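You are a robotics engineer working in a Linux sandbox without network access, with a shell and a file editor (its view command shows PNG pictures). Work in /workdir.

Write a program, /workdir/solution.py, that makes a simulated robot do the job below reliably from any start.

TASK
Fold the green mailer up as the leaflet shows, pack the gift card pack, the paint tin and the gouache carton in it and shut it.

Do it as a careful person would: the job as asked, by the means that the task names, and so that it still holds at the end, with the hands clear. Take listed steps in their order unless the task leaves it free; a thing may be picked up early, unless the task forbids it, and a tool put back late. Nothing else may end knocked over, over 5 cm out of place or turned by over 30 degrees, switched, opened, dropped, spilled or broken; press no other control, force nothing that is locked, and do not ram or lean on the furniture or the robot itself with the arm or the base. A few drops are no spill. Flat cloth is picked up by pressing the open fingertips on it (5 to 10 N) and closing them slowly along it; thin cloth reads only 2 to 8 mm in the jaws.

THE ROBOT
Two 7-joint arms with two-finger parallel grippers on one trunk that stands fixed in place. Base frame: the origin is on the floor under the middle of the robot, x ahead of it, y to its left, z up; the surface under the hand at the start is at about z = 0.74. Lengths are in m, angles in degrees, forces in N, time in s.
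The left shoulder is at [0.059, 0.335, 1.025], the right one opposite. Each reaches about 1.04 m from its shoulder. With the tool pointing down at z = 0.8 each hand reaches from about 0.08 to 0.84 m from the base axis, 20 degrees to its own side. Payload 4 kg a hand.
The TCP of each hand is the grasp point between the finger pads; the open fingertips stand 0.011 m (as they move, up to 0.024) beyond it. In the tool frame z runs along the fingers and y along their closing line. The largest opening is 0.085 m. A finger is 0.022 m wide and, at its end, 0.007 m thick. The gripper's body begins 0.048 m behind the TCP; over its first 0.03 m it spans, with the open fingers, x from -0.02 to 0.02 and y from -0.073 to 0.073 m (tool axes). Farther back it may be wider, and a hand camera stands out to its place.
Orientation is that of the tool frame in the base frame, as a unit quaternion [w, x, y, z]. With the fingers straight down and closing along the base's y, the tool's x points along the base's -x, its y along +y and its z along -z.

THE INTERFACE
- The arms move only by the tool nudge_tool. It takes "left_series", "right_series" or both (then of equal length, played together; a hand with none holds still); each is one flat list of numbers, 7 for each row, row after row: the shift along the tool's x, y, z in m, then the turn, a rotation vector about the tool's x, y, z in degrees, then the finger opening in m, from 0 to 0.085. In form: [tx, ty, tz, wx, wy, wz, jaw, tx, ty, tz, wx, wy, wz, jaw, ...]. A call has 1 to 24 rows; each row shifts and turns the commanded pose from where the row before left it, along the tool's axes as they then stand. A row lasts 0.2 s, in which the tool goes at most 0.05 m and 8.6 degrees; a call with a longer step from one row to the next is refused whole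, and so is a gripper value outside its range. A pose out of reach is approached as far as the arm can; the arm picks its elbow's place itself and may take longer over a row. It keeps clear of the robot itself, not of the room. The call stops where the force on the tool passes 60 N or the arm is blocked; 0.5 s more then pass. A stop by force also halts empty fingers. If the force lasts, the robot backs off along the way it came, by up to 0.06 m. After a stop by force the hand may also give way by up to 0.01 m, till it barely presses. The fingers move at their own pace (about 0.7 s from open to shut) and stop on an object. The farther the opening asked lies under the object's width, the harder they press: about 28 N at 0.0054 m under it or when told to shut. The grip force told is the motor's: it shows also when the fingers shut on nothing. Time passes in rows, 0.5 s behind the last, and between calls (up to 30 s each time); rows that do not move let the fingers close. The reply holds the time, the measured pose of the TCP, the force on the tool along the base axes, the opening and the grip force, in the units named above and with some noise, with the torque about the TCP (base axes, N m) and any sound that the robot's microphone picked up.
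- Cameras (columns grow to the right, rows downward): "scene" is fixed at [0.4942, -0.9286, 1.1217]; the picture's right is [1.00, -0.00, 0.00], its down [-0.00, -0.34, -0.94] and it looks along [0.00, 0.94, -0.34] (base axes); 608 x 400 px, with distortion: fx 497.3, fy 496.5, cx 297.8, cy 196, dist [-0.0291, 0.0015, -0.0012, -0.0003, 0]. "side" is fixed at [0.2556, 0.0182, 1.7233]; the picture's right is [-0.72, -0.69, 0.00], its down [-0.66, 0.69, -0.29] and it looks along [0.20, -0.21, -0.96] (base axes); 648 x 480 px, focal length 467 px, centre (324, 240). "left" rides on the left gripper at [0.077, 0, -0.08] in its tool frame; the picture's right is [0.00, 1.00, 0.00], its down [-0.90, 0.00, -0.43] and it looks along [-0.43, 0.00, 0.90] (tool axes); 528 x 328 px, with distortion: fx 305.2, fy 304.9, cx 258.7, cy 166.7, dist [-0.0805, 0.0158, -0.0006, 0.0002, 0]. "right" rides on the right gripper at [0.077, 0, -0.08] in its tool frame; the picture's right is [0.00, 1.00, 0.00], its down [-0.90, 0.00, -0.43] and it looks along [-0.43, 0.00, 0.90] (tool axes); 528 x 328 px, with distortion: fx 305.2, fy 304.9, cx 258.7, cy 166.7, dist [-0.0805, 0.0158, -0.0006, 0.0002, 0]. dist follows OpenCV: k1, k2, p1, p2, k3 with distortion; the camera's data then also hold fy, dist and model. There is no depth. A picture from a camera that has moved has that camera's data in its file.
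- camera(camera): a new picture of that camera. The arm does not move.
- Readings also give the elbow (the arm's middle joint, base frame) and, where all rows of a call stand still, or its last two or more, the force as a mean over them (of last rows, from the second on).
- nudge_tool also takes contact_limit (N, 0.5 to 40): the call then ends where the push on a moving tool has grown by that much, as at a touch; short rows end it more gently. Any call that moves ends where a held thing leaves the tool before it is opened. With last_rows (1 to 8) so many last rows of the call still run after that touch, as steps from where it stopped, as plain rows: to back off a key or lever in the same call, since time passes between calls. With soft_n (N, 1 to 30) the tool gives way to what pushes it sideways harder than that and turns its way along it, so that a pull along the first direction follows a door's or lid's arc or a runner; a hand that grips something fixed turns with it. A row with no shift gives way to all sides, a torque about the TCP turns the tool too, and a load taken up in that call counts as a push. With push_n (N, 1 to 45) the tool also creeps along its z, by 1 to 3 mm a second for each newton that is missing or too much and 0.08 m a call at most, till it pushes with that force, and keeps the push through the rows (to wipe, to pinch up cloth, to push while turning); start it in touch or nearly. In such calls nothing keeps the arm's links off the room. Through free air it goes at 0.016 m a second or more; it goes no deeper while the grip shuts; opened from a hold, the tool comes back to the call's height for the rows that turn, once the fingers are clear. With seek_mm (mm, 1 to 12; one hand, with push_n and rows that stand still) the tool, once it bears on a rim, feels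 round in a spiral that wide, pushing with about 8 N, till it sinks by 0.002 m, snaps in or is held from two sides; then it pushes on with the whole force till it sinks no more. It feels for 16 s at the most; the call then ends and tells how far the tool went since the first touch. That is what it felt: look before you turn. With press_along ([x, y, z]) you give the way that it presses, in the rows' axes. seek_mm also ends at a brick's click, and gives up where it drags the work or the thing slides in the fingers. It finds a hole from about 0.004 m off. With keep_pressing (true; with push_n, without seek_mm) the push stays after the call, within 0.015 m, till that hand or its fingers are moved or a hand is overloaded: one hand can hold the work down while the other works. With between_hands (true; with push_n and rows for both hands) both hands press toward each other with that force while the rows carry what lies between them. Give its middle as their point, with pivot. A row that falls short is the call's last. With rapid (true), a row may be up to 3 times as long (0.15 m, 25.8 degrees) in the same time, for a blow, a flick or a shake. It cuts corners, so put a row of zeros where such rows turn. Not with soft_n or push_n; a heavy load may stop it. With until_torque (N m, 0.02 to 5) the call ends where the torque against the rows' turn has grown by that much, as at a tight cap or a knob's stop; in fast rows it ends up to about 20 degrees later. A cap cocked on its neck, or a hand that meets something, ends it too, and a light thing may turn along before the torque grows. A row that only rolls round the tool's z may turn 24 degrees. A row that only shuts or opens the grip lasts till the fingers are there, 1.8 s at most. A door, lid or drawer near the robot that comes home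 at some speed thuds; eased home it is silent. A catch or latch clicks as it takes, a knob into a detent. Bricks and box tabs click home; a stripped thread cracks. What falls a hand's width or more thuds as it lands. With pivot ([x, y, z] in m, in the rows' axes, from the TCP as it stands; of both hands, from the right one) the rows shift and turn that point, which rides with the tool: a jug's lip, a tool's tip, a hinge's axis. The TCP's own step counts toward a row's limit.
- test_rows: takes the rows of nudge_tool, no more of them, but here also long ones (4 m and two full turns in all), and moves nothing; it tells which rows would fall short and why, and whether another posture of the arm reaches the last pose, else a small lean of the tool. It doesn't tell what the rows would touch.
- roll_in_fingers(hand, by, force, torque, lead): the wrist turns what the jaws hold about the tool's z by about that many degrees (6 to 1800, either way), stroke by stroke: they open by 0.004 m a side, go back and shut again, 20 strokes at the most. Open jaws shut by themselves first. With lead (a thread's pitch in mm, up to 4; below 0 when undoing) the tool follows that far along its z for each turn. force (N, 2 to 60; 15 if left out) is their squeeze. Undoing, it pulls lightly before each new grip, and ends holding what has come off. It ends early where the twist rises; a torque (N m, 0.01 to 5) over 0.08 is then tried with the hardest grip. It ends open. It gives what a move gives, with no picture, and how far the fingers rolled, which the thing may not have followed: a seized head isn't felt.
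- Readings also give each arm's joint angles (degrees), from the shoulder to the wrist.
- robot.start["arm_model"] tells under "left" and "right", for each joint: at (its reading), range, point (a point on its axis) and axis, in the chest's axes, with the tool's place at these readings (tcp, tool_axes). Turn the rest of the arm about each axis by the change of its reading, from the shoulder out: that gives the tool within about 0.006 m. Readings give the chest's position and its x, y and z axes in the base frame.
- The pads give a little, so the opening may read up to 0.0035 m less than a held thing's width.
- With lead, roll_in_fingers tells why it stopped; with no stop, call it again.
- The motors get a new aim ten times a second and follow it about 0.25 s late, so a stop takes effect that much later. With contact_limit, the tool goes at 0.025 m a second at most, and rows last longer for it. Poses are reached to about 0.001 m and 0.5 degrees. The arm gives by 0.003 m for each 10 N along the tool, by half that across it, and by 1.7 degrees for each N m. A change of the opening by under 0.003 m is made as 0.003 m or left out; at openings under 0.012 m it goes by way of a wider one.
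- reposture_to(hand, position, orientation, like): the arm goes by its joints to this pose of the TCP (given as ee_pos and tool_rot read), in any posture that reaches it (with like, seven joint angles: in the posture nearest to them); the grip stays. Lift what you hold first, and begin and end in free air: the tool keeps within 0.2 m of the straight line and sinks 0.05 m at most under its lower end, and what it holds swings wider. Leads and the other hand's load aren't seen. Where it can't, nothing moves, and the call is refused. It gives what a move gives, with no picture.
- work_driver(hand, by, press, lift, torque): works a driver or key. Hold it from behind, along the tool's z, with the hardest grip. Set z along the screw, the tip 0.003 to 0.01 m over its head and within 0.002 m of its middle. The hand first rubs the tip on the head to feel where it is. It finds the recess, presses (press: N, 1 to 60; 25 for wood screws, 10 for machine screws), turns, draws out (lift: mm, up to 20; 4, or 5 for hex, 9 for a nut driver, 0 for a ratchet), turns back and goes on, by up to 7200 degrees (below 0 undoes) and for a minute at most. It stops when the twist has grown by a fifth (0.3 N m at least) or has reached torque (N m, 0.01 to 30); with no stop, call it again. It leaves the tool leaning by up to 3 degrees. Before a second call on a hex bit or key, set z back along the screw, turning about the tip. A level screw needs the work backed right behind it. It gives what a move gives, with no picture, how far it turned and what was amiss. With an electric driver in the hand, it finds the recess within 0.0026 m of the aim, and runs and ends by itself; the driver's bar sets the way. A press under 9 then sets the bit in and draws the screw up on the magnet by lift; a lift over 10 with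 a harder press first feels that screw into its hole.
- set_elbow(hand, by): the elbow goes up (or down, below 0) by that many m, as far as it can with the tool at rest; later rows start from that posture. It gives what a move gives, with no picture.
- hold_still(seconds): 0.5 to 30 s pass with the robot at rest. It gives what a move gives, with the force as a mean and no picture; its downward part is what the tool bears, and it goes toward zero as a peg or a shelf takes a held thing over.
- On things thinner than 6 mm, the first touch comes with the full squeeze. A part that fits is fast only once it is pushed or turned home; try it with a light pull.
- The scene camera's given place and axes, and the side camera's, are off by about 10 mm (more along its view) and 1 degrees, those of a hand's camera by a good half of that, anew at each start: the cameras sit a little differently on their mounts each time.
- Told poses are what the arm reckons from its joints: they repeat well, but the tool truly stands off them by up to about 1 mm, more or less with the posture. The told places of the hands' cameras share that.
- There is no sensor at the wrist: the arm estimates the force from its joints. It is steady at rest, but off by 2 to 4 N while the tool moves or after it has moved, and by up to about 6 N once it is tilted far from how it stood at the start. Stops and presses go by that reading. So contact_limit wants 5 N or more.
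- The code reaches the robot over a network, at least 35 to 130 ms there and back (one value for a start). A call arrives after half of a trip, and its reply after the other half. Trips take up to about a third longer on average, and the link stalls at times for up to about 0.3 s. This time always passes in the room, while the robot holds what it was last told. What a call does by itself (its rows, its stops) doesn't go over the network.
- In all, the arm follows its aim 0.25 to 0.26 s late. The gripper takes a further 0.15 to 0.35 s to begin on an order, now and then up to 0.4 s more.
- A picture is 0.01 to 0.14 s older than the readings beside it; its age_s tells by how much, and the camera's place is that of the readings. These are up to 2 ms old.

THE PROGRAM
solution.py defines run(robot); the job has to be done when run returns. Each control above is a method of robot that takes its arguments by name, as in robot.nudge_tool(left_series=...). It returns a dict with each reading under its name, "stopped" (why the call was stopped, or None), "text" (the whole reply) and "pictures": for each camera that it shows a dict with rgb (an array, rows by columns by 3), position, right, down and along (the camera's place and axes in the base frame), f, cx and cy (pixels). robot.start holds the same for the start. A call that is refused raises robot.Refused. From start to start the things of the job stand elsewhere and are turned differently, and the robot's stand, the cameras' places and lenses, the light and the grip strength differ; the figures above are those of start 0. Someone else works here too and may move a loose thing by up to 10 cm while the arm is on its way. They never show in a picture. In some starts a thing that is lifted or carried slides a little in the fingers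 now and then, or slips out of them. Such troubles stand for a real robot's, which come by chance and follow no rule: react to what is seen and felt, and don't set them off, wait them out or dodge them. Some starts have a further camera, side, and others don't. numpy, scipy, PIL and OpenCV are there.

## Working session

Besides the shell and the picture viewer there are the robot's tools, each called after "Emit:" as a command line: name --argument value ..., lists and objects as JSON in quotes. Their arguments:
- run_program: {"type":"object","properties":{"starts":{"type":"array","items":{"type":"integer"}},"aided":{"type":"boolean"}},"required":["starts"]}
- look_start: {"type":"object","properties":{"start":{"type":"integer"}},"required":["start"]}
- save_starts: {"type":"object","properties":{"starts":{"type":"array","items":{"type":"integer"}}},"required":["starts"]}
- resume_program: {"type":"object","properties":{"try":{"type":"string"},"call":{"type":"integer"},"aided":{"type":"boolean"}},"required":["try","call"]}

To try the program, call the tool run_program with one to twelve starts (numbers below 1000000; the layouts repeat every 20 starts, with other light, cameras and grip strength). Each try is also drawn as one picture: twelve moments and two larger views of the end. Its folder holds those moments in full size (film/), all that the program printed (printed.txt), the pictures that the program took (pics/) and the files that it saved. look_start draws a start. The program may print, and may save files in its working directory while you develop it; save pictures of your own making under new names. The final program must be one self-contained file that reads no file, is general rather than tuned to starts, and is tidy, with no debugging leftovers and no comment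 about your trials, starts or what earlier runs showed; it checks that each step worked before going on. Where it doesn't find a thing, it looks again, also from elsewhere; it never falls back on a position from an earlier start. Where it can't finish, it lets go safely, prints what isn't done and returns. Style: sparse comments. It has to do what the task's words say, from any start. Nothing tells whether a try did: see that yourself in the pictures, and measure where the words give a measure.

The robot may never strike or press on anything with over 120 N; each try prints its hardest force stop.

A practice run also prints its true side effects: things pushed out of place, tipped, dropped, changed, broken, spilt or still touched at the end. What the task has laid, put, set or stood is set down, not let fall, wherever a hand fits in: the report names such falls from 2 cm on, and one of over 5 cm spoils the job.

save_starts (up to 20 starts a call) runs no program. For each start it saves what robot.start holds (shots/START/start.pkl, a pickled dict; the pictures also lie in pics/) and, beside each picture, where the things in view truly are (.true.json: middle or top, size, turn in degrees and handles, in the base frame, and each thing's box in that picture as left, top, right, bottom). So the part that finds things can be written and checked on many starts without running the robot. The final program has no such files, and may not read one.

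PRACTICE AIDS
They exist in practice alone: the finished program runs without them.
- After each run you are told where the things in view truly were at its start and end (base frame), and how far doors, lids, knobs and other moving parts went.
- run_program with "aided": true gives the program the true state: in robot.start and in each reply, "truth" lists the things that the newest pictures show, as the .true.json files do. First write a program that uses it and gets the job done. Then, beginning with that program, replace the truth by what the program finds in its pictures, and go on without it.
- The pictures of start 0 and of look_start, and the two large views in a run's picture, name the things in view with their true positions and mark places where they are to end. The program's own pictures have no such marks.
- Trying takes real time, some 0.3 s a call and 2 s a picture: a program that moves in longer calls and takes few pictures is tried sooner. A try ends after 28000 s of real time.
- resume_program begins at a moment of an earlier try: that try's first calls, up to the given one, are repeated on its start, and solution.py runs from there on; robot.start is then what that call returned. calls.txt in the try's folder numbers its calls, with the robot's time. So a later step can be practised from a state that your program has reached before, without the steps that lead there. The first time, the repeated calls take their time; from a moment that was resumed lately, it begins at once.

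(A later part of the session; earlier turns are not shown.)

Emit:
run_program --starts '[9,27,3,36,37,38,39,43]' --aided true

```text
start 9: the program ran to its end; ended at 575 s after 304 calls; force stops 0; side effects: none; picture: runs/066_start9/film.png
truly, at the start (base frame, m): green mailer middle [0.4, -0.213, 0.741], turned -118.0 degrees; gift card pack middle [0.437, 0.161, 0.752], turned -78.0 degrees; green mailer inside top [0.404, -0.215, 0.743], turned -118.0 degrees; paint tin middle [0.35, 0.14, 0.752], turned -73.0 degrees; gouache carton middle [0.518, 0.181, 0.753], turned -74.0 degrees; goods tray middle [0.433, 0.16, 0.745], turned -76.0 degrees; green mailer left inner wall middle [0.489, -0.047, 0.741], turned to 0.0 degrees (shut 90.0, open 0.0); green mailer left wall top middle [0.473, -0.077, 0.741], turned to 0.0 degrees (shut 90.0, open 0.0); green mailer left outer wall middle [0.457, -0.108, 0.741], turned to -0.0 degrees (shut 90.0, open 0.0); green mailer back wall middle [0.476, -0.254, 0.741], turned to -0.0 degrees (shut 90.0, open 0.0); green mailer left front ear middle [0.377, -0.078, 0.741], turned to -0.0 degrees (shut 90.0, open 0.0); green mailer front wall middle [0.325, -0.173, 0.741], turned to 0.0 degrees (shut 90.0, open 0.0); green mailer left back ear middle [0.526, -0.157, 0.741], turned to 0.0 degrees (shut 90.0, open 0.0); green mailer right outer wall middle [0.344, -0.319, 0.741], turned to -0.0 degrees (shut 90.0, open 0.0); green mailer right back ear middle [0.424, -0.349, 0.741], turned to 0.0 degrees (shut 90.0, open 0.0); green mailer right front ear middle [0.275, -0.27, 0.741], turned to -0.0 degrees (shut 90.0, open 0.0)
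truly, at the end (base frame, m): green mailer middle [0.42, -0.209, 0.741], turned -90.0 degrees; gift card pack middle [0.425, -0.233, 0.751], turned 180.0 degrees; green mailer inside top [0.424, -0.209, 0.743], turned -90.0 degrees; paint tin middle [0.424, -0.24, 0.767], turned 180.0 degrees; gouache carton middle [0.424, -0.175, 0.752], turned 180.0 degrees; green mailer left wall top middle [0.419, -0.124, 0.804], turned to 91.8 degrees (shut 90.0, open 0.0); green mailer left outer wall middle [0.419, -0.121, 0.773], turned to 89.6 degrees (shut 90.0, open 0.0); green mailer right wall top middle [0.42, -0.295, 0.804], turned to 91.4 degrees (shut 90.0, open 0.0); green mailer left lid wing middle [0.42, -0.135, 0.779], turned to 97.6 degrees (shut 90.0, open 0.0); green mailer left inner wall middle [0.419, -0.128, 0.773], turned to 87.5 degrees (shut 90.0, open 0.0); green mailer left front ear middle [0.389, -0.124, 0.772], turned to 89.5 degrees (shut 90.0, open 0.0); green mailer left back ear middle [0.449, -0.124, 0.771], turned to 89.5 degrees (shut 90.0, open 0.0); green mailer right front ear middle [0.39, -0.295, 0.772], turned to 89.5 degrees (shut 90.0, open 0.0); green mailer right outer wall middle [0.42, -0.298, 0.773], turned to 89.6 degrees (shut 90.0, open 0.0); green mailer right lid wing middle [0.421, -0.284, 0.779], turned to 96.2 degrees (shut 90.0, open 0.0); green mailer right inner wall middle [0.42, -0.291, 0.773], turned to 88.0 degrees (shut 90.0, open 0.0)
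truly, parts that move: green mailer left inner wall turns from 90 (shut) to 0 (open) degrees: 0 at the start, 0 to 109.7 on the way, 87.5 at the end; green mailer left wall top turns from 90 (shut) to 0 (open) degrees: 0 at the start, 0 to 99.6 on the way, 91.8 at the end; green mailer left outer wall turns from 90 (shut) to 0 (open) degrees: -0 at the start, -0 to 90.4 on the way, 89.6 at the end; green mailer back wall turns from 90 (shut) to 0 (open) degrees: -0 at the start, -0 to 162 on the way, 91.1 at the end; green mailer left front ear turns from 90 (shut) to 0 (open) degrees: -0 at the start, -0 to 157.2 on the way, 89.5 at the end; green mailer front wall turns from 90 (shut) to 0 (open) degrees: 0 at the start, 0 to 105.1 on the way, 89.3 at the end; green mailer left back ear turns from 90 (shut) to 0 (open) degrees: 0 at the start, -76.7 to 155.8 on the way, 89.5 at the end; green mailer right outer wall turns from 90 (shut) to 0 (open) degrees: -0 at the start, -0 to 90.4 on the way, 89.6 at the end
The mailer is folded, packed and shut.
END | box 1,-0,-1 llw=98 rlw=96 gift [25 4 11] -91 0 pain [32 3 27] -91 0 goua [-33 4 12] -91 0

start 27: the program ran to its end; ended at 543 s after 301 calls; force stops 0; side effects: none; picture: runs/066_start27/film.png
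truly, at the start (base frame, m): green mailer middle [0.366, -0.242, 0.741], turned -91.0 degrees; gift card pack middle [0.443, 0.134, 0.752], turned -83.0 degrees; green mailer inside top [0.37, -0.242, 0.743], turned -91.0 degrees; paint tin middle [0.354, 0.119, 0.752], turned -78.0 degrees; gouache carton middle [0.525, 0.147, 0.753], turned -79.0 degrees; goods tray middle [0.438, 0.133, 0.745], turned -81.0 degrees; green mailer back wall middle [0.451, -0.243, 0.741], turned to -0.0 degrees (shut 90.0, open 0.0); green mailer lid middle [0.535, -0.244, 0.741], turned to -0.0 degrees (shut 90.0, open 0.0); green mailer right back ear middle [0.448, -0.352, 0.741], turned to 0.0 degrees (shut 90.0, open 0.0); green mailer right lid wing middle [0.534, -0.344, 0.741], turned to 0.0 degrees (shut 90.0, open 0.0); green mailer left back ear middle [0.451, -0.134, 0.741], turned to 0.0 degrees (shut 90.0, open 0.0); green mailer left lid wing middle [0.537, -0.144, 0.741], turned to 0.0 degrees (shut 90.0, open 0.0); green mailer tuck flap middle [0.615, -0.245, 0.741], turned to -0.0 degrees (shut 90.0, open 0.0); green mailer right outer wall middle [0.364, -0.362, 0.741], turned to -0.0 degrees (shut 90.0, open 0.0); green mailer right wall top middle [0.364, -0.397, 0.741], turned to 0.0 degrees (shut 90.0, open 0.0); green mailer left outer wall middle [0.367, -0.122, 0.741], turned to -0.0 degrees (shut 90.0, open 0.0)
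truly, at the end (base frame, m): green mailer middle [0.419, -0.206, 0.741], turned -90.0 degrees; gift card pack middle [0.423, -0.231, 0.751], turned 180.0 degrees; green mailer inside top [0.423, -0.206, 0.743], turned -90.0 degrees; paint tin middle [0.422, -0.239, 0.767], turned -180.0 degrees; gouache carton middle [0.423, -0.173, 0.752], turned 179.0 degrees; green mailer left wall top middle [0.42, -0.121, 0.805], turned to 88.3 degrees (shut 90.0, open 0.0); green mailer left outer wall middle [0.42, -0.118, 0.773], turned to 89.6 degrees (shut 90.0, open 0.0); green mailer right wall top middle [0.418, -0.291, 0.804], turned to 90.5 degrees (shut 90.0, open 0.0); green mailer left inner wall middle [0.42, -0.125, 0.774], turned to 91.2 degrees (shut 90.0, open 0.0); green mailer left lid wing middle [0.421, -0.133, 0.779], turned to 98.3 degrees (shut 90.0, open 0.0); green mailer left front ear middle [0.389, -0.121, 0.772], turned to 89.5 degrees (shut 90.0, open 0.0); green mailer left back ear middle [0.449, -0.121, 0.771], turned to 89.5 degrees (shut 90.0, open 0.0); green mailer right front ear middle [0.388, -0.291, 0.772], turned to 89.5 degrees (shut 90.0, open 0.0); green mailer right outer wall middle [0.418, -0.295, 0.773], turned to 89.6 degrees (shut 90.0, open 0.0); green mailer right lid wing middle [0.42, -0.28, 0.779], turned to 97.5 degrees (shut 90.0, open 0.0); green mailer right inner wall middle [0.418, -0.288, 0.773], turned to 88.8 degrees (shut 90.0, open 0.0)
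truly, parts that move: green mailer back wall turns from 90 (shut) to 0 (open) degrees: -0 at the start, -0 to 161.9 on the way, 91 at the end; green mailer lid turns from 90 (shut) to 0 (open) degrees: -0 at the start, -59.6 to 91.5 on the way, 91.5 at the end; green mailer right back ear turns from 90 (shut) to 0 (open) degrees: 0 at the start, -76.5 to 152.8 on the way, 89.5 at the end; green mailer right lid wing turns from 90 (shut) to 0 (open) degrees: 0 at the start, 0 to 172 on the way, 97.5 at the end; green mailer left back ear turns from 90 (shut) to 0 (open) degrees: 0 at the start, -76.5 to 155.5 on the way, 89.5 at the end; green mailer left lid wing turns from 90 (shut) to 0 (open) degrees: 0 at the start, 0 to 171.7 on the way, 98.3 at the end; green mailer tuck flap turns from 90 (shut) to 0 (open) degrees: -0 at the start, -0.4 to 115.6 on the way, 88.1 at the end; green mailer right outer wall turns from 90 (shut) to 0 (open) degrees: -0 at the start, -0 to 90.4 on the way, 89.6 at the end
The mailer is folded, packed and shut.
END | box 0,-0,0 llw=98 rlw=98 gift [25 4 11] -90 0 pain [33 3 27] -90 0 goua [-33 4 12] -91 0

start 3: the program ran to its end; ended at 556 s after 293 calls; force stops 0; side effects: none; picture: runs/066_start3/film.png
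truly, at the start (base frame, m): green mailer middle [0.411, -0.177, 0.741], turned -102.0 degrees; gift card pack middle [0.469, 0.169, 0.752], turned -89.0 degrees; green mailer inside top [0.415, -0.178, 0.743], turned -102.0 degrees; paint tin middle [0.379, 0.165, 0.752], turned -84.0 degrees; gouache carton middle [0.552, 0.173, 0.753], turned -85.0 degrees; goods tray middle [0.464, 0.169, 0.745], turned -87.0 degrees; green mailer back wall middle [0.494, -0.195, 0.741], turned to -0.0 degrees (shut 90.0, open 0.0); green mailer left inner wall middle [0.45, 0.008, 0.741], turned to 0.0 degrees (shut 90.0, open 0.0); green mailer left outer wall middle [0.436, -0.06, 0.741], turned to -0.0 degrees (shut 90.0, open 0.0); green mailer left back ear middle [0.516, -0.089, 0.741], turned to 0.0 degrees (shut 90.0, open 0.0); green mailer front wall middle [0.327, -0.159, 0.741], turned to 0.0 degrees (shut 90.0, open 0.0); green mailer left wall top middle [0.443, -0.026, 0.741], turned to 0.0 degrees (shut 90.0, open 0.0); green mailer left front ear middle [0.351, -0.053, 0.741], turned to -0.0 degrees (shut 90.0, open 0.0); green mailer right outer wall middle [0.385, -0.295, 0.741], turned to -0.0 degrees (shut 90.0, open 0.0); green mailer right back ear middle [0.47, -0.301, 0.741], turned to 0.0 degrees (shut 90.0, open 0.0); green mailer lid middle [0.576, -0.213, 0.741], turned to -0.0 degrees (shut 90.0, open 0.0)
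truly, at the end (base frame, m): green mailer middle [0.42, -0.207, 0.741], turned -90.0 degrees; gift card pack middle [0.42, -0.228, 0.751], turned 179.0 degrees; green mailer inside top [0.424, -0.207, 0.743], turned -90.0 degrees; paint tin middle [0.42, -0.233, 0.767], turned 180.0 degrees; gouache carton middle [0.421, -0.172, 0.752], turned 180.0 degrees; green mailer left wall top middle [0.42, -0.122, 0.804], turned to 91.8 degrees (shut 90.0, open 0.0); green mailer left outer wall middle [0.42, -0.118, 0.773], turned to 89.6 degrees (shut 90.0, open 0.0); green mailer left lid wing middle [0.421, -0.133, 0.779], turned to 98.0 degrees (shut 90.0, open 0.0); green mailer right wall top middle [0.42, -0.292, 0.804], turned to 92.8 degrees (shut 90.0, open 0.0); green mailer left inner wall middle [0.42, -0.125, 0.773], turned to 87.5 degrees (shut 90.0, open 0.0); green mailer left front ear middle [0.39, -0.122, 0.772], turned to 89.5 degrees (shut 90.0, open 0.0); green mailer left back ear middle [0.45, -0.122, 0.771], turned to 89.5 degrees (shut 90.0, open 0.0); green mailer right front ear middle [0.389, -0.292, 0.772], turned to 89.5 degrees (shut 90.0, open 0.0); green mailer right outer wall middle [0.42, -0.295, 0.773], turned to 89.6 degrees (shut 90.0, open 0.0); green mailer right lid wing middle [0.421, -0.281, 0.779], turned to 96.9 degrees (shut 90.0, open 0.0); green mailer right inner wall middle [0.42, -0.288, 0.773], turned to 86.5 degrees (shut 90.0, open 0.0)
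truly, parts that move: green mailer back wall turns from 90 (shut) to 0 (open) degrees: -0 at the start, -0 to 161.6 on the way, 91.1 at the end; green mailer left inner wall turns from 90 (shut) to 0 (open) degrees: 0 at the start, 0 to 109.4 on the way, 87.5 at the end; green mailer left outer wall turns from 90 (shut) to 0 (open) degrees: -0 at the start, -0 to 90.4 on the way, 89.6 at the end; green mailer left back ear turns from 90 (shut) to 0 (open) degrees: 0 at the start, -75.5 to 153.5 on the way, 89.5 at the end; green mailer front wall turns from 90 (shut) to 0 (open) degrees: 0 at the start, 0 to 104.3 on the way, 89.3 at the end; green mailer left wall top turns from 90 (shut) to 0 (open) degrees: 0 at the start, 0 to 99.6 on the way, 91.8 at the end; green mailer left front ear turns from 90 (shut) to 0 (open) degrees: -0 at the start, -0 to 157.8 on the way, 89.5 at the end; green mailer right outer wall turns from 90 (shut) to 0 (open) degrees: -0 at the start, -0 to 90.4 on the way, 89.6 at the end
The mailer is folded, packed and shut.
END | box 2,1,-0 llw=98 rlw=97 gift [23 1 11] -91 0 pain [28 1 27] -90 0 goua [-33 2 12] -90 0

start 36: the program ran to its end; ended at 598 s after 335 calls; force stops 0; side effects: none; picture: runs/066_start36/film.png
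truly, at the start (base frame, m): green mailer middle [0.482, -0.187, 0.741], turned -59.0 degrees; gift card pack middle [0.476, 0.202, 0.752], turned -109.0 degrees; green mailer inside top [0.485, -0.185, 0.743], turned -59.0 degrees; paint tin middle [0.39, 0.229, 0.752], turned -104.0 degrees; gouache carton middle [0.555, 0.178, 0.753], turned -105.0 degrees; goods tray middle [0.471, 0.204, 0.745], turned -107.0 degrees; green mailer right outer wall middle [0.543, -0.29, 0.741], turned to -0.0 degrees (shut 90.0, open 0.0); green mailer front wall middle [0.409, -0.231, 0.741], turned to 0.0 degrees (shut 90.0, open 0.0); green mailer right front ear middle [0.465, -0.324, 0.741], turned to -0.0 degrees (shut 90.0, open 0.0); green mailer right wall top middle [0.561, -0.32, 0.741], turned to 0.0 degrees (shut 90.0, open 0.0); green mailer back wall middle [0.556, -0.143, 0.741], turned to -0.0 degrees (shut 90.0, open 0.0); green mailer right back ear middle [0.61, -0.237, 0.741], turned to 0.0 degrees (shut 90.0, open 0.0); green mailer right inner wall middle [0.579, -0.35, 0.741], turned to 0.0 degrees (shut 90.0, open 0.0); green mailer left outer wall middle [0.421, -0.084, 0.741], turned to -0.0 degrees (shut 90.0, open 0.0); green mailer left front ear middle [0.354, -0.137, 0.741], turned to -0.0 degrees (shut 90.0, open 0.0); green mailer left back ear middle [0.499, -0.051, 0.741], turned to 0.0 degrees (shut 90.0, open 0.0)
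truly, at the end (base frame, m): green mailer middle [0.42, -0.206, 0.741], turned -90.0 degrees; gift card pack middle [0.419, -0.232, 0.751], turned -180.0 degrees; green mailer inside top [0.424, -0.206, 0.743], turned -90.0 degrees; paint tin middle [0.42, -0.238, 0.767], turned -179.0 degrees; gouache carton middle [0.418, -0.173, 0.752], turned -179.0 degrees; green mailer left wall top middle [0.42, -0.121, 0.804], turned to 91.7 degrees (shut 90.0, open 0.0); green mailer left outer wall middle [0.42, -0.118, 0.773], turned to 89.6 degrees (shut 90.0, open 0.0); green mailer right wall top middle [0.42, -0.291, 0.804], turned to 92.3 degrees (shut 90.0, open 0.0); green mailer left lid wing middle [0.421, -0.132, 0.779], turned to 96.2 degrees (shut 90.0, open 0.0); green mailer left inner wall middle [0.42, -0.125, 0.773], turned to 87.6 degrees (shut 90.0, open 0.0); green mailer left front ear middle [0.389, -0.121, 0.772], turned to 89.5 degrees (shut 90.0, open 0.0); green mailer left back ear middle [0.45, -0.121, 0.771], turned to 89.5 degrees (shut 90.0, open 0.0); green mailer right front ear middle [0.39, -0.291, 0.772], turned to 89.5 degrees (shut 90.0, open 0.0); green mailer right outer wall middle [0.421, -0.295, 0.773], turned to 89.6 degrees (shut 90.0, open 0.0); green mailer right lid wing middle [0.422, -0.28, 0.779], turned to 98.2 degrees (shut 90.0, open 0.0); green mailer right inner wall middle [0.42, -0.288, 0.773], turned to 87.0 degrees (shut 90.0, open 0.0)
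truly, parts that move: green mailer right outer wall turns from 90 (shut) to 0 (open) degrees: -0 at the start, -0 to 90.4 on the way, 89.6 at the end; green mailer front wall turns from 90 (shut) to 0 (open) degrees: 0 at the start, 0 to 105.1 on the way, 89.3 at the end; green mailer right front ear turns from 90 (shut) to 0 (open) degrees: -0 at the start, -0 to 159.8 on the way, 89.5 at the end; green mailer right wall top turns from 90 (shut) to 0 (open) degrees: 0 at the start, 0 to 99.5 on the way, 92.3 at the end; green mailer back wall turns from 90 (shut) to 0 (open) degrees: -0 at the start, -0 to 162.1 on the way, 91 at the end; green mailer right back ear turns from 90 (shut) to 0 (open) degrees: 0 at the start, -77.1 to 154.4 on the way, 89.5 at the end; green mailer right inner wall turns from 90 (shut) to 0 (open) degrees: 0 at the start, 0 to 109.9 on the way, 87 at the end; green mailer left outer wall turns from 90 (shut) to 0 (open) degrees: -0 at the start, -0 to 90.5 on the way, 89.6 at the end
The mailer is folded, packed and shut.
END | box 1,-0,-0 llw=96 rlw=98 gift [27 -1 11] -90 0 pain [33 0 27] -89 0 goua [-32 -2 12] -89 0

start 37: the program ran to its end; ended at 565 s after 312 calls; force stops 0; side effects: none; picture: runs/066_start37/film.png
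truly, at the start (base frame, m): green mailer middle [0.487, -0.17, 0.741], turned -63.0 degrees; gift card pack middle [0.464, 0.161, 0.752], turned -83.0 degrees; green mailer inside top [0.491, -0.168, 0.743], turned -63.0 degrees; paint tin middle [0.375, 0.147, 0.752], turned -78.0 degrees; gouache carton middle [0.546, 0.173, 0.753], turned -79.0 degrees; goods tray middle [0.459, 0.16, 0.745], turned -81.0 degrees; green mailer right front ear middle [0.461, -0.305, 0.741], turned to -0.0 degrees (shut 90.0, open 0.0); green mailer right outer wall middle [0.541, -0.277, 0.741], turned to -0.0 degrees (shut 90.0, open 0.0); green mailer front wall middle [0.411, -0.209, 0.741], turned to 0.0 degrees (shut 90.0, open 0.0); green mailer right wall top middle [0.557, -0.309, 0.741], turned to 0.0 degrees (shut 90.0, open 0.0); green mailer right inner wall middle [0.572, -0.339, 0.741], turned to 0.0 degrees (shut 90.0, open 0.0); green mailer right back ear middle [0.611, -0.23, 0.741], turned to 0.0 degrees (shut 90.0, open 0.0); green mailer left lid wing middle [0.593, -0.004, 0.741], turned to 0.0 degrees (shut 90.0, open 0.0); green mailer back wall middle [0.563, -0.132, 0.741], turned to -0.0 degrees (shut 90.0, open 0.0); green mailer left back ear middle [0.513, -0.035, 0.741], turned to 0.0 degrees (shut 90.0, open 0.0); green mailer left inner wall middle [0.402, -0.001, 0.741], turned to 0.0 degrees (shut 90.0, open 0.0)
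truly, at the end (base frame, m): green mailer middle [0.42, -0.207, 0.741], turned -90.0 degrees; gift card pack middle [0.419, -0.231, 0.751], turned 180.0 degrees; green mailer inside top [0.424, -0.207, 0.743], turned -90.0 degrees; paint tin middle [0.419, -0.238, 0.767], turned -179.0 degrees; gouache carton middle [0.419, -0.174, 0.752], turned 180.0 degrees; green mailer left wall top middle [0.421, -0.122, 0.804], turned to 91.7 degrees (shut 90.0, open 0.0); green mailer left outer wall middle [0.421, -0.118, 0.773], turned to 89.6 degrees (shut 90.0, open 0.0); green mailer right wall top middle [0.419, -0.292, 0.804], turned to 92.6 degrees (shut 90.0, open 0.0); green mailer left lid wing middle [0.422, -0.133, 0.779], turned to 98.5 degrees (shut 90.0, open 0.0); green mailer left inner wall middle [0.421, -0.125, 0.773], turned to 87.6 degrees (shut 90.0, open 0.0); green mailer left front ear middle [0.39, -0.121, 0.772], turned to 89.5 degrees (shut 90.0, open 0.0); green mailer left back ear middle [0.45, -0.122, 0.771], turned to 89.5 degrees (shut 90.0, open 0.0); green mailer right front ear middle [0.389, -0.292, 0.772], turned to 89.5 degrees (shut 90.0, open 0.0); green mailer right outer wall middle [0.419, -0.295, 0.773], turned to 89.6 degrees (shut 90.0, open 0.0); green mailer right lid wing middle [0.421, -0.281, 0.779], turned to 97.2 degrees (shut 90.0, open 0.0); green mailer right inner wall middle [0.419, -0.288, 0.773], turned to 86.7 degrees (shut 90.0, open 0.0)
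truly, parts that move: green mailer right front ear turns from 90 (shut) to 0 (open) degrees: -0 at the start, -0 to 158.9 on the way, 89.5 at the end; green mailer right outer wall turns from 90 (shut) to 0 (open) degrees: -0 at the start, -0 to 90.4 on the way, 89.6 at the end; green mailer front wall turns from 90 (shut) to 0 (open) degrees: 0 at the start, 0 to 105.3 on the way, 89.2 at the end; green mailer right wall top turns from 90 (shut) to 0 (open) degrees: 0 at the start, 0 to 99.3 on the way, 92.6 at the end; green mailer right inner wall turns from 90 (shut) to 0 (open) degrees: 0 at the start, 0 to 109.7 on the way, 86.7 at the end; green mailer right back ear turns from 90 (shut) to 0 (open) degrees: 0 at the start, -77 to 153.4 on the way, 89.5 at the end; green mailer left lid wing turns from 90 (shut) to 0 (open) degrees: 0 at the start, 0 to 172 on the way, 98.5 at the end; green mailer back wall turns from 90 (shut) to 0 (open) degrees: -0 at the start, -0 to 162.1 on the way, 91.1 at the end
The mailer is folded, packed and shut.
END | box 2,-0,0 llw=98 rlw=97 gift [26 -1 11] -90 0 pain [33 -1 27] -89 0 goua [-31 -1 12] -90 0

start 38: the program ran to its end; ended at 539 s after 289 calls; force stops 0; side effects: none; picture: runs/066_start38/film.png
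truly, at the start (base frame, m): green mailer middle [0.416, -0.098, 0.741], turned -71.0 degrees; gift card pack middle [0.486, 0.291, 0.752], turned -78.0 degrees; green mailer inside top [0.42, -0.096, 0.743], turned -71.0 degrees; paint tin middle [0.398, 0.269, 0.752], turned -73.0 degrees; gouache carton middle [0.566, 0.311, 0.753], turned -74.0 degrees; goods tray middle [0.481, 0.29, 0.745], turned -76.0 degrees; green mailer back wall middle [0.497, -0.07, 0.741], turned to -0.0 degrees (shut 90.0, open 0.0); green mailer left back ear middle [0.46, 0.032, 0.741], turned to 0.0 degrees (shut 90.0, open 0.0); green mailer left lid wing middle [0.543, 0.052, 0.741], turned to 0.0 degrees (shut 90.0, open 0.0); green mailer left outer wall middle [0.377, 0.016, 0.741], turned to -0.0 degrees (shut 90.0, open 0.0); green mailer lid middle [0.576, -0.042, 0.741], turned to -0.0 degrees (shut 90.0, open 0.0); green mailer right back ear middle [0.531, -0.173, 0.741], turned to 0.0 degrees (shut 90.0, open 0.0); green mailer front wall middle [0.335, -0.126, 0.741], turned to 0.0 degrees (shut 90.0, open 0.0); green mailer left wall top middle [0.365, 0.049, 0.741], turned to 0.0 degrees (shut 90.0, open 0.0); green mailer right outer wall middle [0.455, -0.211, 0.741], turned to -0.0 degrees (shut 90.0, open 0.0); green mailer left front ear middle [0.301, -0.022, 0.741], turned to -0.0 degrees (shut 90.0, open 0.0)
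truly, at the end (base frame, m): green mailer middle [0.42, -0.206, 0.741], turned -90.0 degrees; gift card pack middle [0.418, -0.23, 0.751], turned 180.0 degrees; green mailer inside top [0.424, -0.206, 0.743], turned -90.0 degrees; paint tin middle [0.42, -0.236, 0.767], turned -180.0 degrees; gouache carton middle [0.418, -0.172, 0.752], turned -180.0 degrees; green mailer left wall top middle [0.42, -0.121, 0.804], turned to 91.7 degrees (shut 90.0, open 0.0); green mailer left outer wall middle [0.42, -0.118, 0.773], turned to 89.6 degrees (shut 90.0, open 0.0); green mailer right wall top middle [0.42, -0.291, 0.804], turned to 91.9 degrees (shut 90.0, open 0.0); green mailer left lid wing middle [0.421, -0.131, 0.779], turned to 95.8 degrees (shut 90.0, open 0.0); green mailer left inner wall middle [0.42, -0.125, 0.773], turned to 87.6 degrees (shut 90.0, open 0.0); green mailer left front ear middle [0.389, -0.121, 0.772], turned to 89.5 degrees (shut 90.0, open 0.0); green mailer left back ear middle [0.449, -0.121, 0.771], turned to 89.5 degrees (shut 90.0, open 0.0); green mailer right front ear middle [0.389, -0.291, 0.772], turned to 89.5 degrees (shut 90.0, open 0.0); green mailer right outer wall middle [0.42, -0.295, 0.773], turned to 89.6 degrees (shut 90.0, open 0.0); green mailer right lid wing middle [0.421, -0.281, 0.779], turned to 95.8 degrees (shut 90.0, open 0.0); green mailer right inner wall middle [0.42, -0.287, 0.773], turned to 87.5 degrees (shut 90.0, open 0.0)
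truly, parts that move: green mailer back wall turns from 90 (shut) to 0 (open) degrees: -0 at the start, -0 to 161.9 on the way, 91.1 at the end; green mailer left back ear turns from 90 (shut) to 0 (open) degrees: 0 at the start, -76.6 to 156.5 on the way, 89.5 at the end; green mailer left lid wing turns from 90 (shut) to 0 (open) degrees: 0 at the start, 0 to 170.7 on the way, 95.8 at the end; green mailer left outer wall turns from 90 (shut) to 0 (open) degrees: -0 at the start, -0 to 90.4 on the way, 89.6 at the end; green mailer lid turns from 90 (shut) to 0 (open) degrees: -0 at the start, -59.4 to 91.4 on the way, 91.3 at the end; green mailer right back ear turns from 90 (shut) to 0 (open) degrees: 0 at the start, -76.6 to 156.3 on the way, 89.5 at the end; green mailer front wall turns from 90 (shut) to 0 (open) degrees: 0 at the start, 0 to 105 on the way, 89.2 at the end; green mailer left wall top turns from 90 (shut) to 0 (open) degrees: 0 at the start, 0 to 99.4 on the way, 91.7 at the end
The mailer is folded, packed and shut.
END | box 3,-1,0 llw=96 rlw=96 gift [27 -3 11] -90 0 pain [33 -1 27] -90 0 goua [-31 -3 12] -90 0

start 39: the program ran to its end; ended at 559 s after 298 calls; force stops 0; side effects: none; picture: runs/066_start39/film.png
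truly, at the start (base frame, m): green mailer middle [0.437, -0.145, 0.741], turned -130.0 degrees; gift card pack middle [0.486, 0.19, 0.752], turned -78.0 degrees; green mailer inside top [0.44, -0.147, 0.743], turned -130.0 degrees; paint tin middle [0.399, 0.169, 0.752], turned -73.0 degrees; gouache carton middle [0.567, 0.209, 0.753], turned -74.0 degrees; green mailer back wall middle [0.503, -0.2, 0.741], turned to -0.0 degrees (shut 90.0, open 0.0); green mailer left back ear middle [0.572, -0.115, 0.741], turned to 0.0 degrees (shut 90.0, open 0.0); green mailer lid middle [0.567, -0.253, 0.741], turned to -0.0 degrees (shut 90.0, open 0.0); green mailer left lid wing middle [0.632, -0.176, 0.741], turned to 0.0 degrees (shut 90.0, open 0.0); green mailer left outer wall middle [0.514, -0.053, 0.741], turned to -0.0 degrees (shut 90.0, open 0.0); green mailer right back ear middle [0.432, -0.282, 0.741], turned to 0.0 degrees (shut 90.0, open 0.0); green mailer left wall top middle [0.537, -0.026, 0.741], turned to 0.0 degrees (shut 90.0, open 0.0); green mailer right lid wing middle [0.503, -0.33, 0.741], turned to 0.0 degrees (shut 90.0, open 0.0); green mailer front wall middle [0.372, -0.09, 0.741], turned to 0.0 degrees (shut 90.0, open 0.0); green mailer right outer wall middle [0.36, -0.237, 0.741], turned to -0.0 degrees (shut 90.0, open 0.0); green mailer tuck flap middle [0.629, -0.305, 0.741], turned to -0.0 degrees (shut 90.0, open 0.0)
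truly, at the end (base frame, m): green mailer middle [0.421, -0.206, 0.741], turned -90.0 degrees; gift card pack middle [0.42, -0.229, 0.751], turned 179.0 degrees; green mailer inside top [0.425, -0.206, 0.743], turned -90.0 degrees; paint tin middle [0.422, -0.237, 0.767], turned 180.0 degrees; gouache carton middle [0.421, -0.171, 0.752], turned 179.0 degrees; green mailer left wall top middle [0.422, -0.121, 0.805], turned to 90.3 degrees (shut 90.0, open 0.0); green mailer left outer wall middle [0.422, -0.117, 0.773], turned to 89.6 degrees (shut 90.0, open 0.0); green mailer left lid wing middle [0.423, -0.131, 0.779], turned to 96.0 degrees (shut 90.0, open 0.0); green mailer right wall top middle [0.42, -0.291, 0.805], turned to 90.2 degrees (shut 90.0, open 0.0); green mailer left inner wall middle [0.422, -0.125, 0.774], turned to 89.1 degrees (shut 90.0, open 0.0); green mailer left front ear middle [0.391, -0.121, 0.772], turned to 89.5 degrees (shut 90.0, open 0.0); green mailer left back ear middle [0.451, -0.121, 0.771], turned to 89.5 degrees (shut 90.0, open 0.0); green mailer right front ear middle [0.39, -0.291, 0.772], turned to 89.5 degrees (shut 90.0, open 0.0); green mailer right outer wall middle [0.42, -0.295, 0.773], turned to 89.6 degrees (shut 90.0, open 0.0); green mailer right lid wing middle [0.422, -0.28, 0.779], turned to 96.5 degrees (shut 90.0, open 0.0); green mailer right inner wall middle [0.42, -0.287, 0.774], turned to 89.2 degrees (shut 90.0, open 0.0)
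truly, parts that move: green mailer back wall turns from 90 (shut) to 0 (open) degrees: -0 at the start, -0 to 162 on the way, 91 at the end; green mailer left back ear turns from 90 (shut) to 0 (open) degrees: 0 at the start, -76.7 to 155.5 on the way, 89.5 at the end; green mailer lid turns from 90 (shut) to 0 (open) degrees: -0 at the start, -59.3 to 91.5 on the way, 91.5 at the end; green mailer left lid wing turns from 90 (shut) to 0 (open) degrees: 0 at the start, 0 to 168.1 on the way, 96 at the end; green mailer left outer wall turns from 90 (shut) to 0 (open) degrees: -0 at the start, -0 to 90.4 on the way, 89.6 at the end; green mailer right back ear turns from 90 (shut) to 0 (open) degrees: 0 at the start, -76.7 to 155.4 on the way, 89.5 at the end; green mailer left wall top turns from 90 (shut) to 0 (open) degrees: 0 at the start, 0 to 98.4 on the way, 90.3 at the end; green mailer right lid wing turns from 90 (shut) to 0 (open) degrees: 0 at the start, 0 to 169.4 on the way, 96.5 at the end
The mailer is folded, packed and shut.
END | box 3,1,0 llw=96 rlw=96 gift [26 0 11] -91 0 pain [34 2 27] -90 0 goua [-32 1 12] -91 0

start 43: the program ran to its end; ended at 573 s after 303 calls; force stops 0; side effects: none; picture: runs/066_start43/film.png
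truly, at the start (base frame, m): green mailer middle [0.411, -0.177, 0.741], turned -102.0 degrees; gift card pack middle [0.469, 0.169, 0.752], turned -89.0 degrees; green mailer inside top [0.415, -0.178, 0.743], turned -102.0 degrees; paint tin middle [0.379, 0.165, 0.752], turned -84.0 degrees; gouache carton middle [0.552, 0.173, 0.753], turned -85.0 degrees; green mailer back wall middle [0.494, -0.195, 0.741], turned to -0.0 degrees (shut 90.0, open 0.0); green mailer right back ear middle [0.47, -0.301, 0.741], turned to 0.0 degrees (shut 90.0, open 0.0); green mailer lid middle [0.576, -0.213, 0.741], turned to -0.0 degrees (shut 90.0, open 0.0); green mailer right lid wing middle [0.556, -0.311, 0.741], turned to 0.0 degrees (shut 90.0, open 0.0); green mailer right outer wall middle [0.386, -0.295, 0.741], turned to -0.0 degrees (shut 90.0, open 0.0); green mailer left back ear middle [0.516, -0.089, 0.741], turned to 0.0 degrees (shut 90.0, open 0.0); green mailer left lid wing middle [0.598, -0.115, 0.741], turned to 0.0 degrees (shut 90.0, open 0.0); green mailer right wall top middle [0.378, -0.329, 0.741], turned to 0.0 degrees (shut 90.0, open 0.0); green mailer tuck flap middle [0.655, -0.23, 0.741], turned to -0.0 degrees (shut 90.0, open 0.0); goods tray middle [0.464, 0.169, 0.745], turned -87.0 degrees; green mailer left outer wall middle [0.436, -0.06, 0.741], turned to -0.0 degrees (shut 90.0, open 0.0)
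truly, at the end (base frame, m): green mailer middle [0.42, -0.205, 0.741], turned -90.0 degrees; gift card pack middle [0.421, -0.229, 0.751], turned 179.0 degrees; green mailer inside top [0.424, -0.205, 0.743], turned -90.0 degrees; paint tin middle [0.424, -0.236, 0.767], turned -180.0 degrees; gouache carton middle [0.422, -0.171, 0.752], turned 180.0 degrees; green mailer left wall top middle [0.42, -0.12, 0.805], turned to 89.0 degrees (shut 90.0, open 0.0); green mailer left outer wall middle [0.42, -0.117, 0.773], turned to 89.6 degrees (shut 90.0, open 0.0); green mailer right wall top middle [0.419, -0.29, 0.804], turned to 92.5 degrees (shut 90.0, open 0.0); green mailer left inner wall middle [0.42, -0.124, 0.774], turned to 90.3 degrees (shut 90.0, open 0.0); green mailer left lid wing middle [0.422, -0.132, 0.779], turned to 98.7 degrees (shut 90.0, open 0.0); green mailer left front ear middle [0.39, -0.12, 0.772], turned to 89.5 degrees (shut 90.0, open 0.0); green mailer left back ear middle [0.45, -0.12, 0.771], turned to 89.5 degrees (shut 90.0, open 0.0); green mailer right front ear middle [0.389, -0.29, 0.772], turned to 89.5 degrees (shut 90.0, open 0.0); green mailer right outer wall middle [0.419, -0.294, 0.773], turned to 89.6 degrees (shut 90.0, open 0.0); green mailer right lid wing middle [0.421, -0.279, 0.779], turned to 98.7 degrees (shut 90.0, open 0.0); green mailer right inner wall middle [0.419, -0.287, 0.773], turned to 86.8 degrees (shut 90.0, open 0.0)
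truly, parts that move: green mailer back wall turns from 90 (shut) to 0 (open) degrees: -0 at the start, -0 to 162.1 on the way, 91 at the end; green mailer right back ear turns from 90 (shut) to 0 (open) degrees: 0 at the start, -77.3 to 155.3 on the way, 89.5 at the end; green mailer lid turns from 90 (shut) to 0 (open) degrees: -0 at the start, -59.8 to 91.5 on the way, 91.5 at the end; green mailer right lid wing turns from 90 (shut) to 0 (open) degrees: 0 at the start, 0 to 172 on the way, 98.7 at the end; green mailer right outer wall turns from 90 (shut) to 0 (open) degrees: -0 at the start, -0 to 90.4 on the way, 89.6 at the end; green mailer left back ear turns from 90 (shut) to 0 (open) degrees: 0 at the start, -77.3 to 155.1 on the way, 89.5 at the end; green mailer left lid wing turns from 90 (shut) to 0 (open) degrees: 0 at the start, 0 to 172 on the way, 98.7 at the end; green mailer right wall top turns from 90 (shut) to 0 (open) degrees: 0 at the start, 0 to 99.2 on the way, 92.5 at the end
The mailer is folded, packed and shut.
END | box 3,0,0 llw=99 rlw=99 gift [27 1 11] -91 0 pain [34 4 27] -90 0 goua [-31 2 12] -90 0
```

```bash
cd /workdir && mkdir -p src_066 && cp src/*.py src_066/ && wc -l src/*.py && grep -E "NOTE|ANGLE|PROUD|reseat|drag|pinch_front|sight_box" runs/066_start36/trace.txt | cut -c1-200 | head -60
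```

```text
  186 src/a.py
  212 src/b.py
   96 src/c.py
  692 src/d.py
   98 src/debug.py
 1284 total
 ANGLE raise_back:711 90
 NOTE 89 ['stopped in row 3 (right hand): the held thing left the tool; the commanded pose is now the measured one']
 NOTE 96 ['heard: click, click']
 NOTE 140 ['heard: click, click']
[150] t=279.2 pinch_front:816 | l [-62 -53 110] w=30.0 | r w=9.6 | box 0,1,0 
[151] t=281.0 pinch_front:817 | l [-62 -54 37] w=30.0 | r w=9.6 | box 0,1,0 
[152] t=282.5 pinch_front:818 | l [-62 -54 37] w=3.0 | r w=9.6 | box 0,0,0 
[172] t=331.4 pinch_front:816 | r [62 -54 110] w=30.0 | box -0,-1,0 l=-29 rlw=98
[173] t=333.2 pinch_front:817 | r [62 -54 36] w=30.0 | box -0,-1,0 l=-29 rlw=98
[174] t=334.8 pinch_front:818 | r [62 -54 37] w=3.0 | box 0,0,0 l=-29 rlw=98
 ANGLE lid_parts:893 50
 ANGLE lid_parts:893 105
 ANGLE lid_parts:893 100
 NOTE 240 ['stopped in row 5 (left hand): the held thing left the tool; the commanded pose is now the measured one']
 NOTE 276 ['stopped in row 5 (left hand): the held thing left the tool; the commanded pose is now the measured one']
[304] t=549.7 sight_box:909 | r [150 -45 175] w=85.0 | box -2,0,0 llw=96 rlw=98
 PROUD -1.3
 ANGLE lid_angle:1139 120
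 ANGLE lid_angle:1139 120
```

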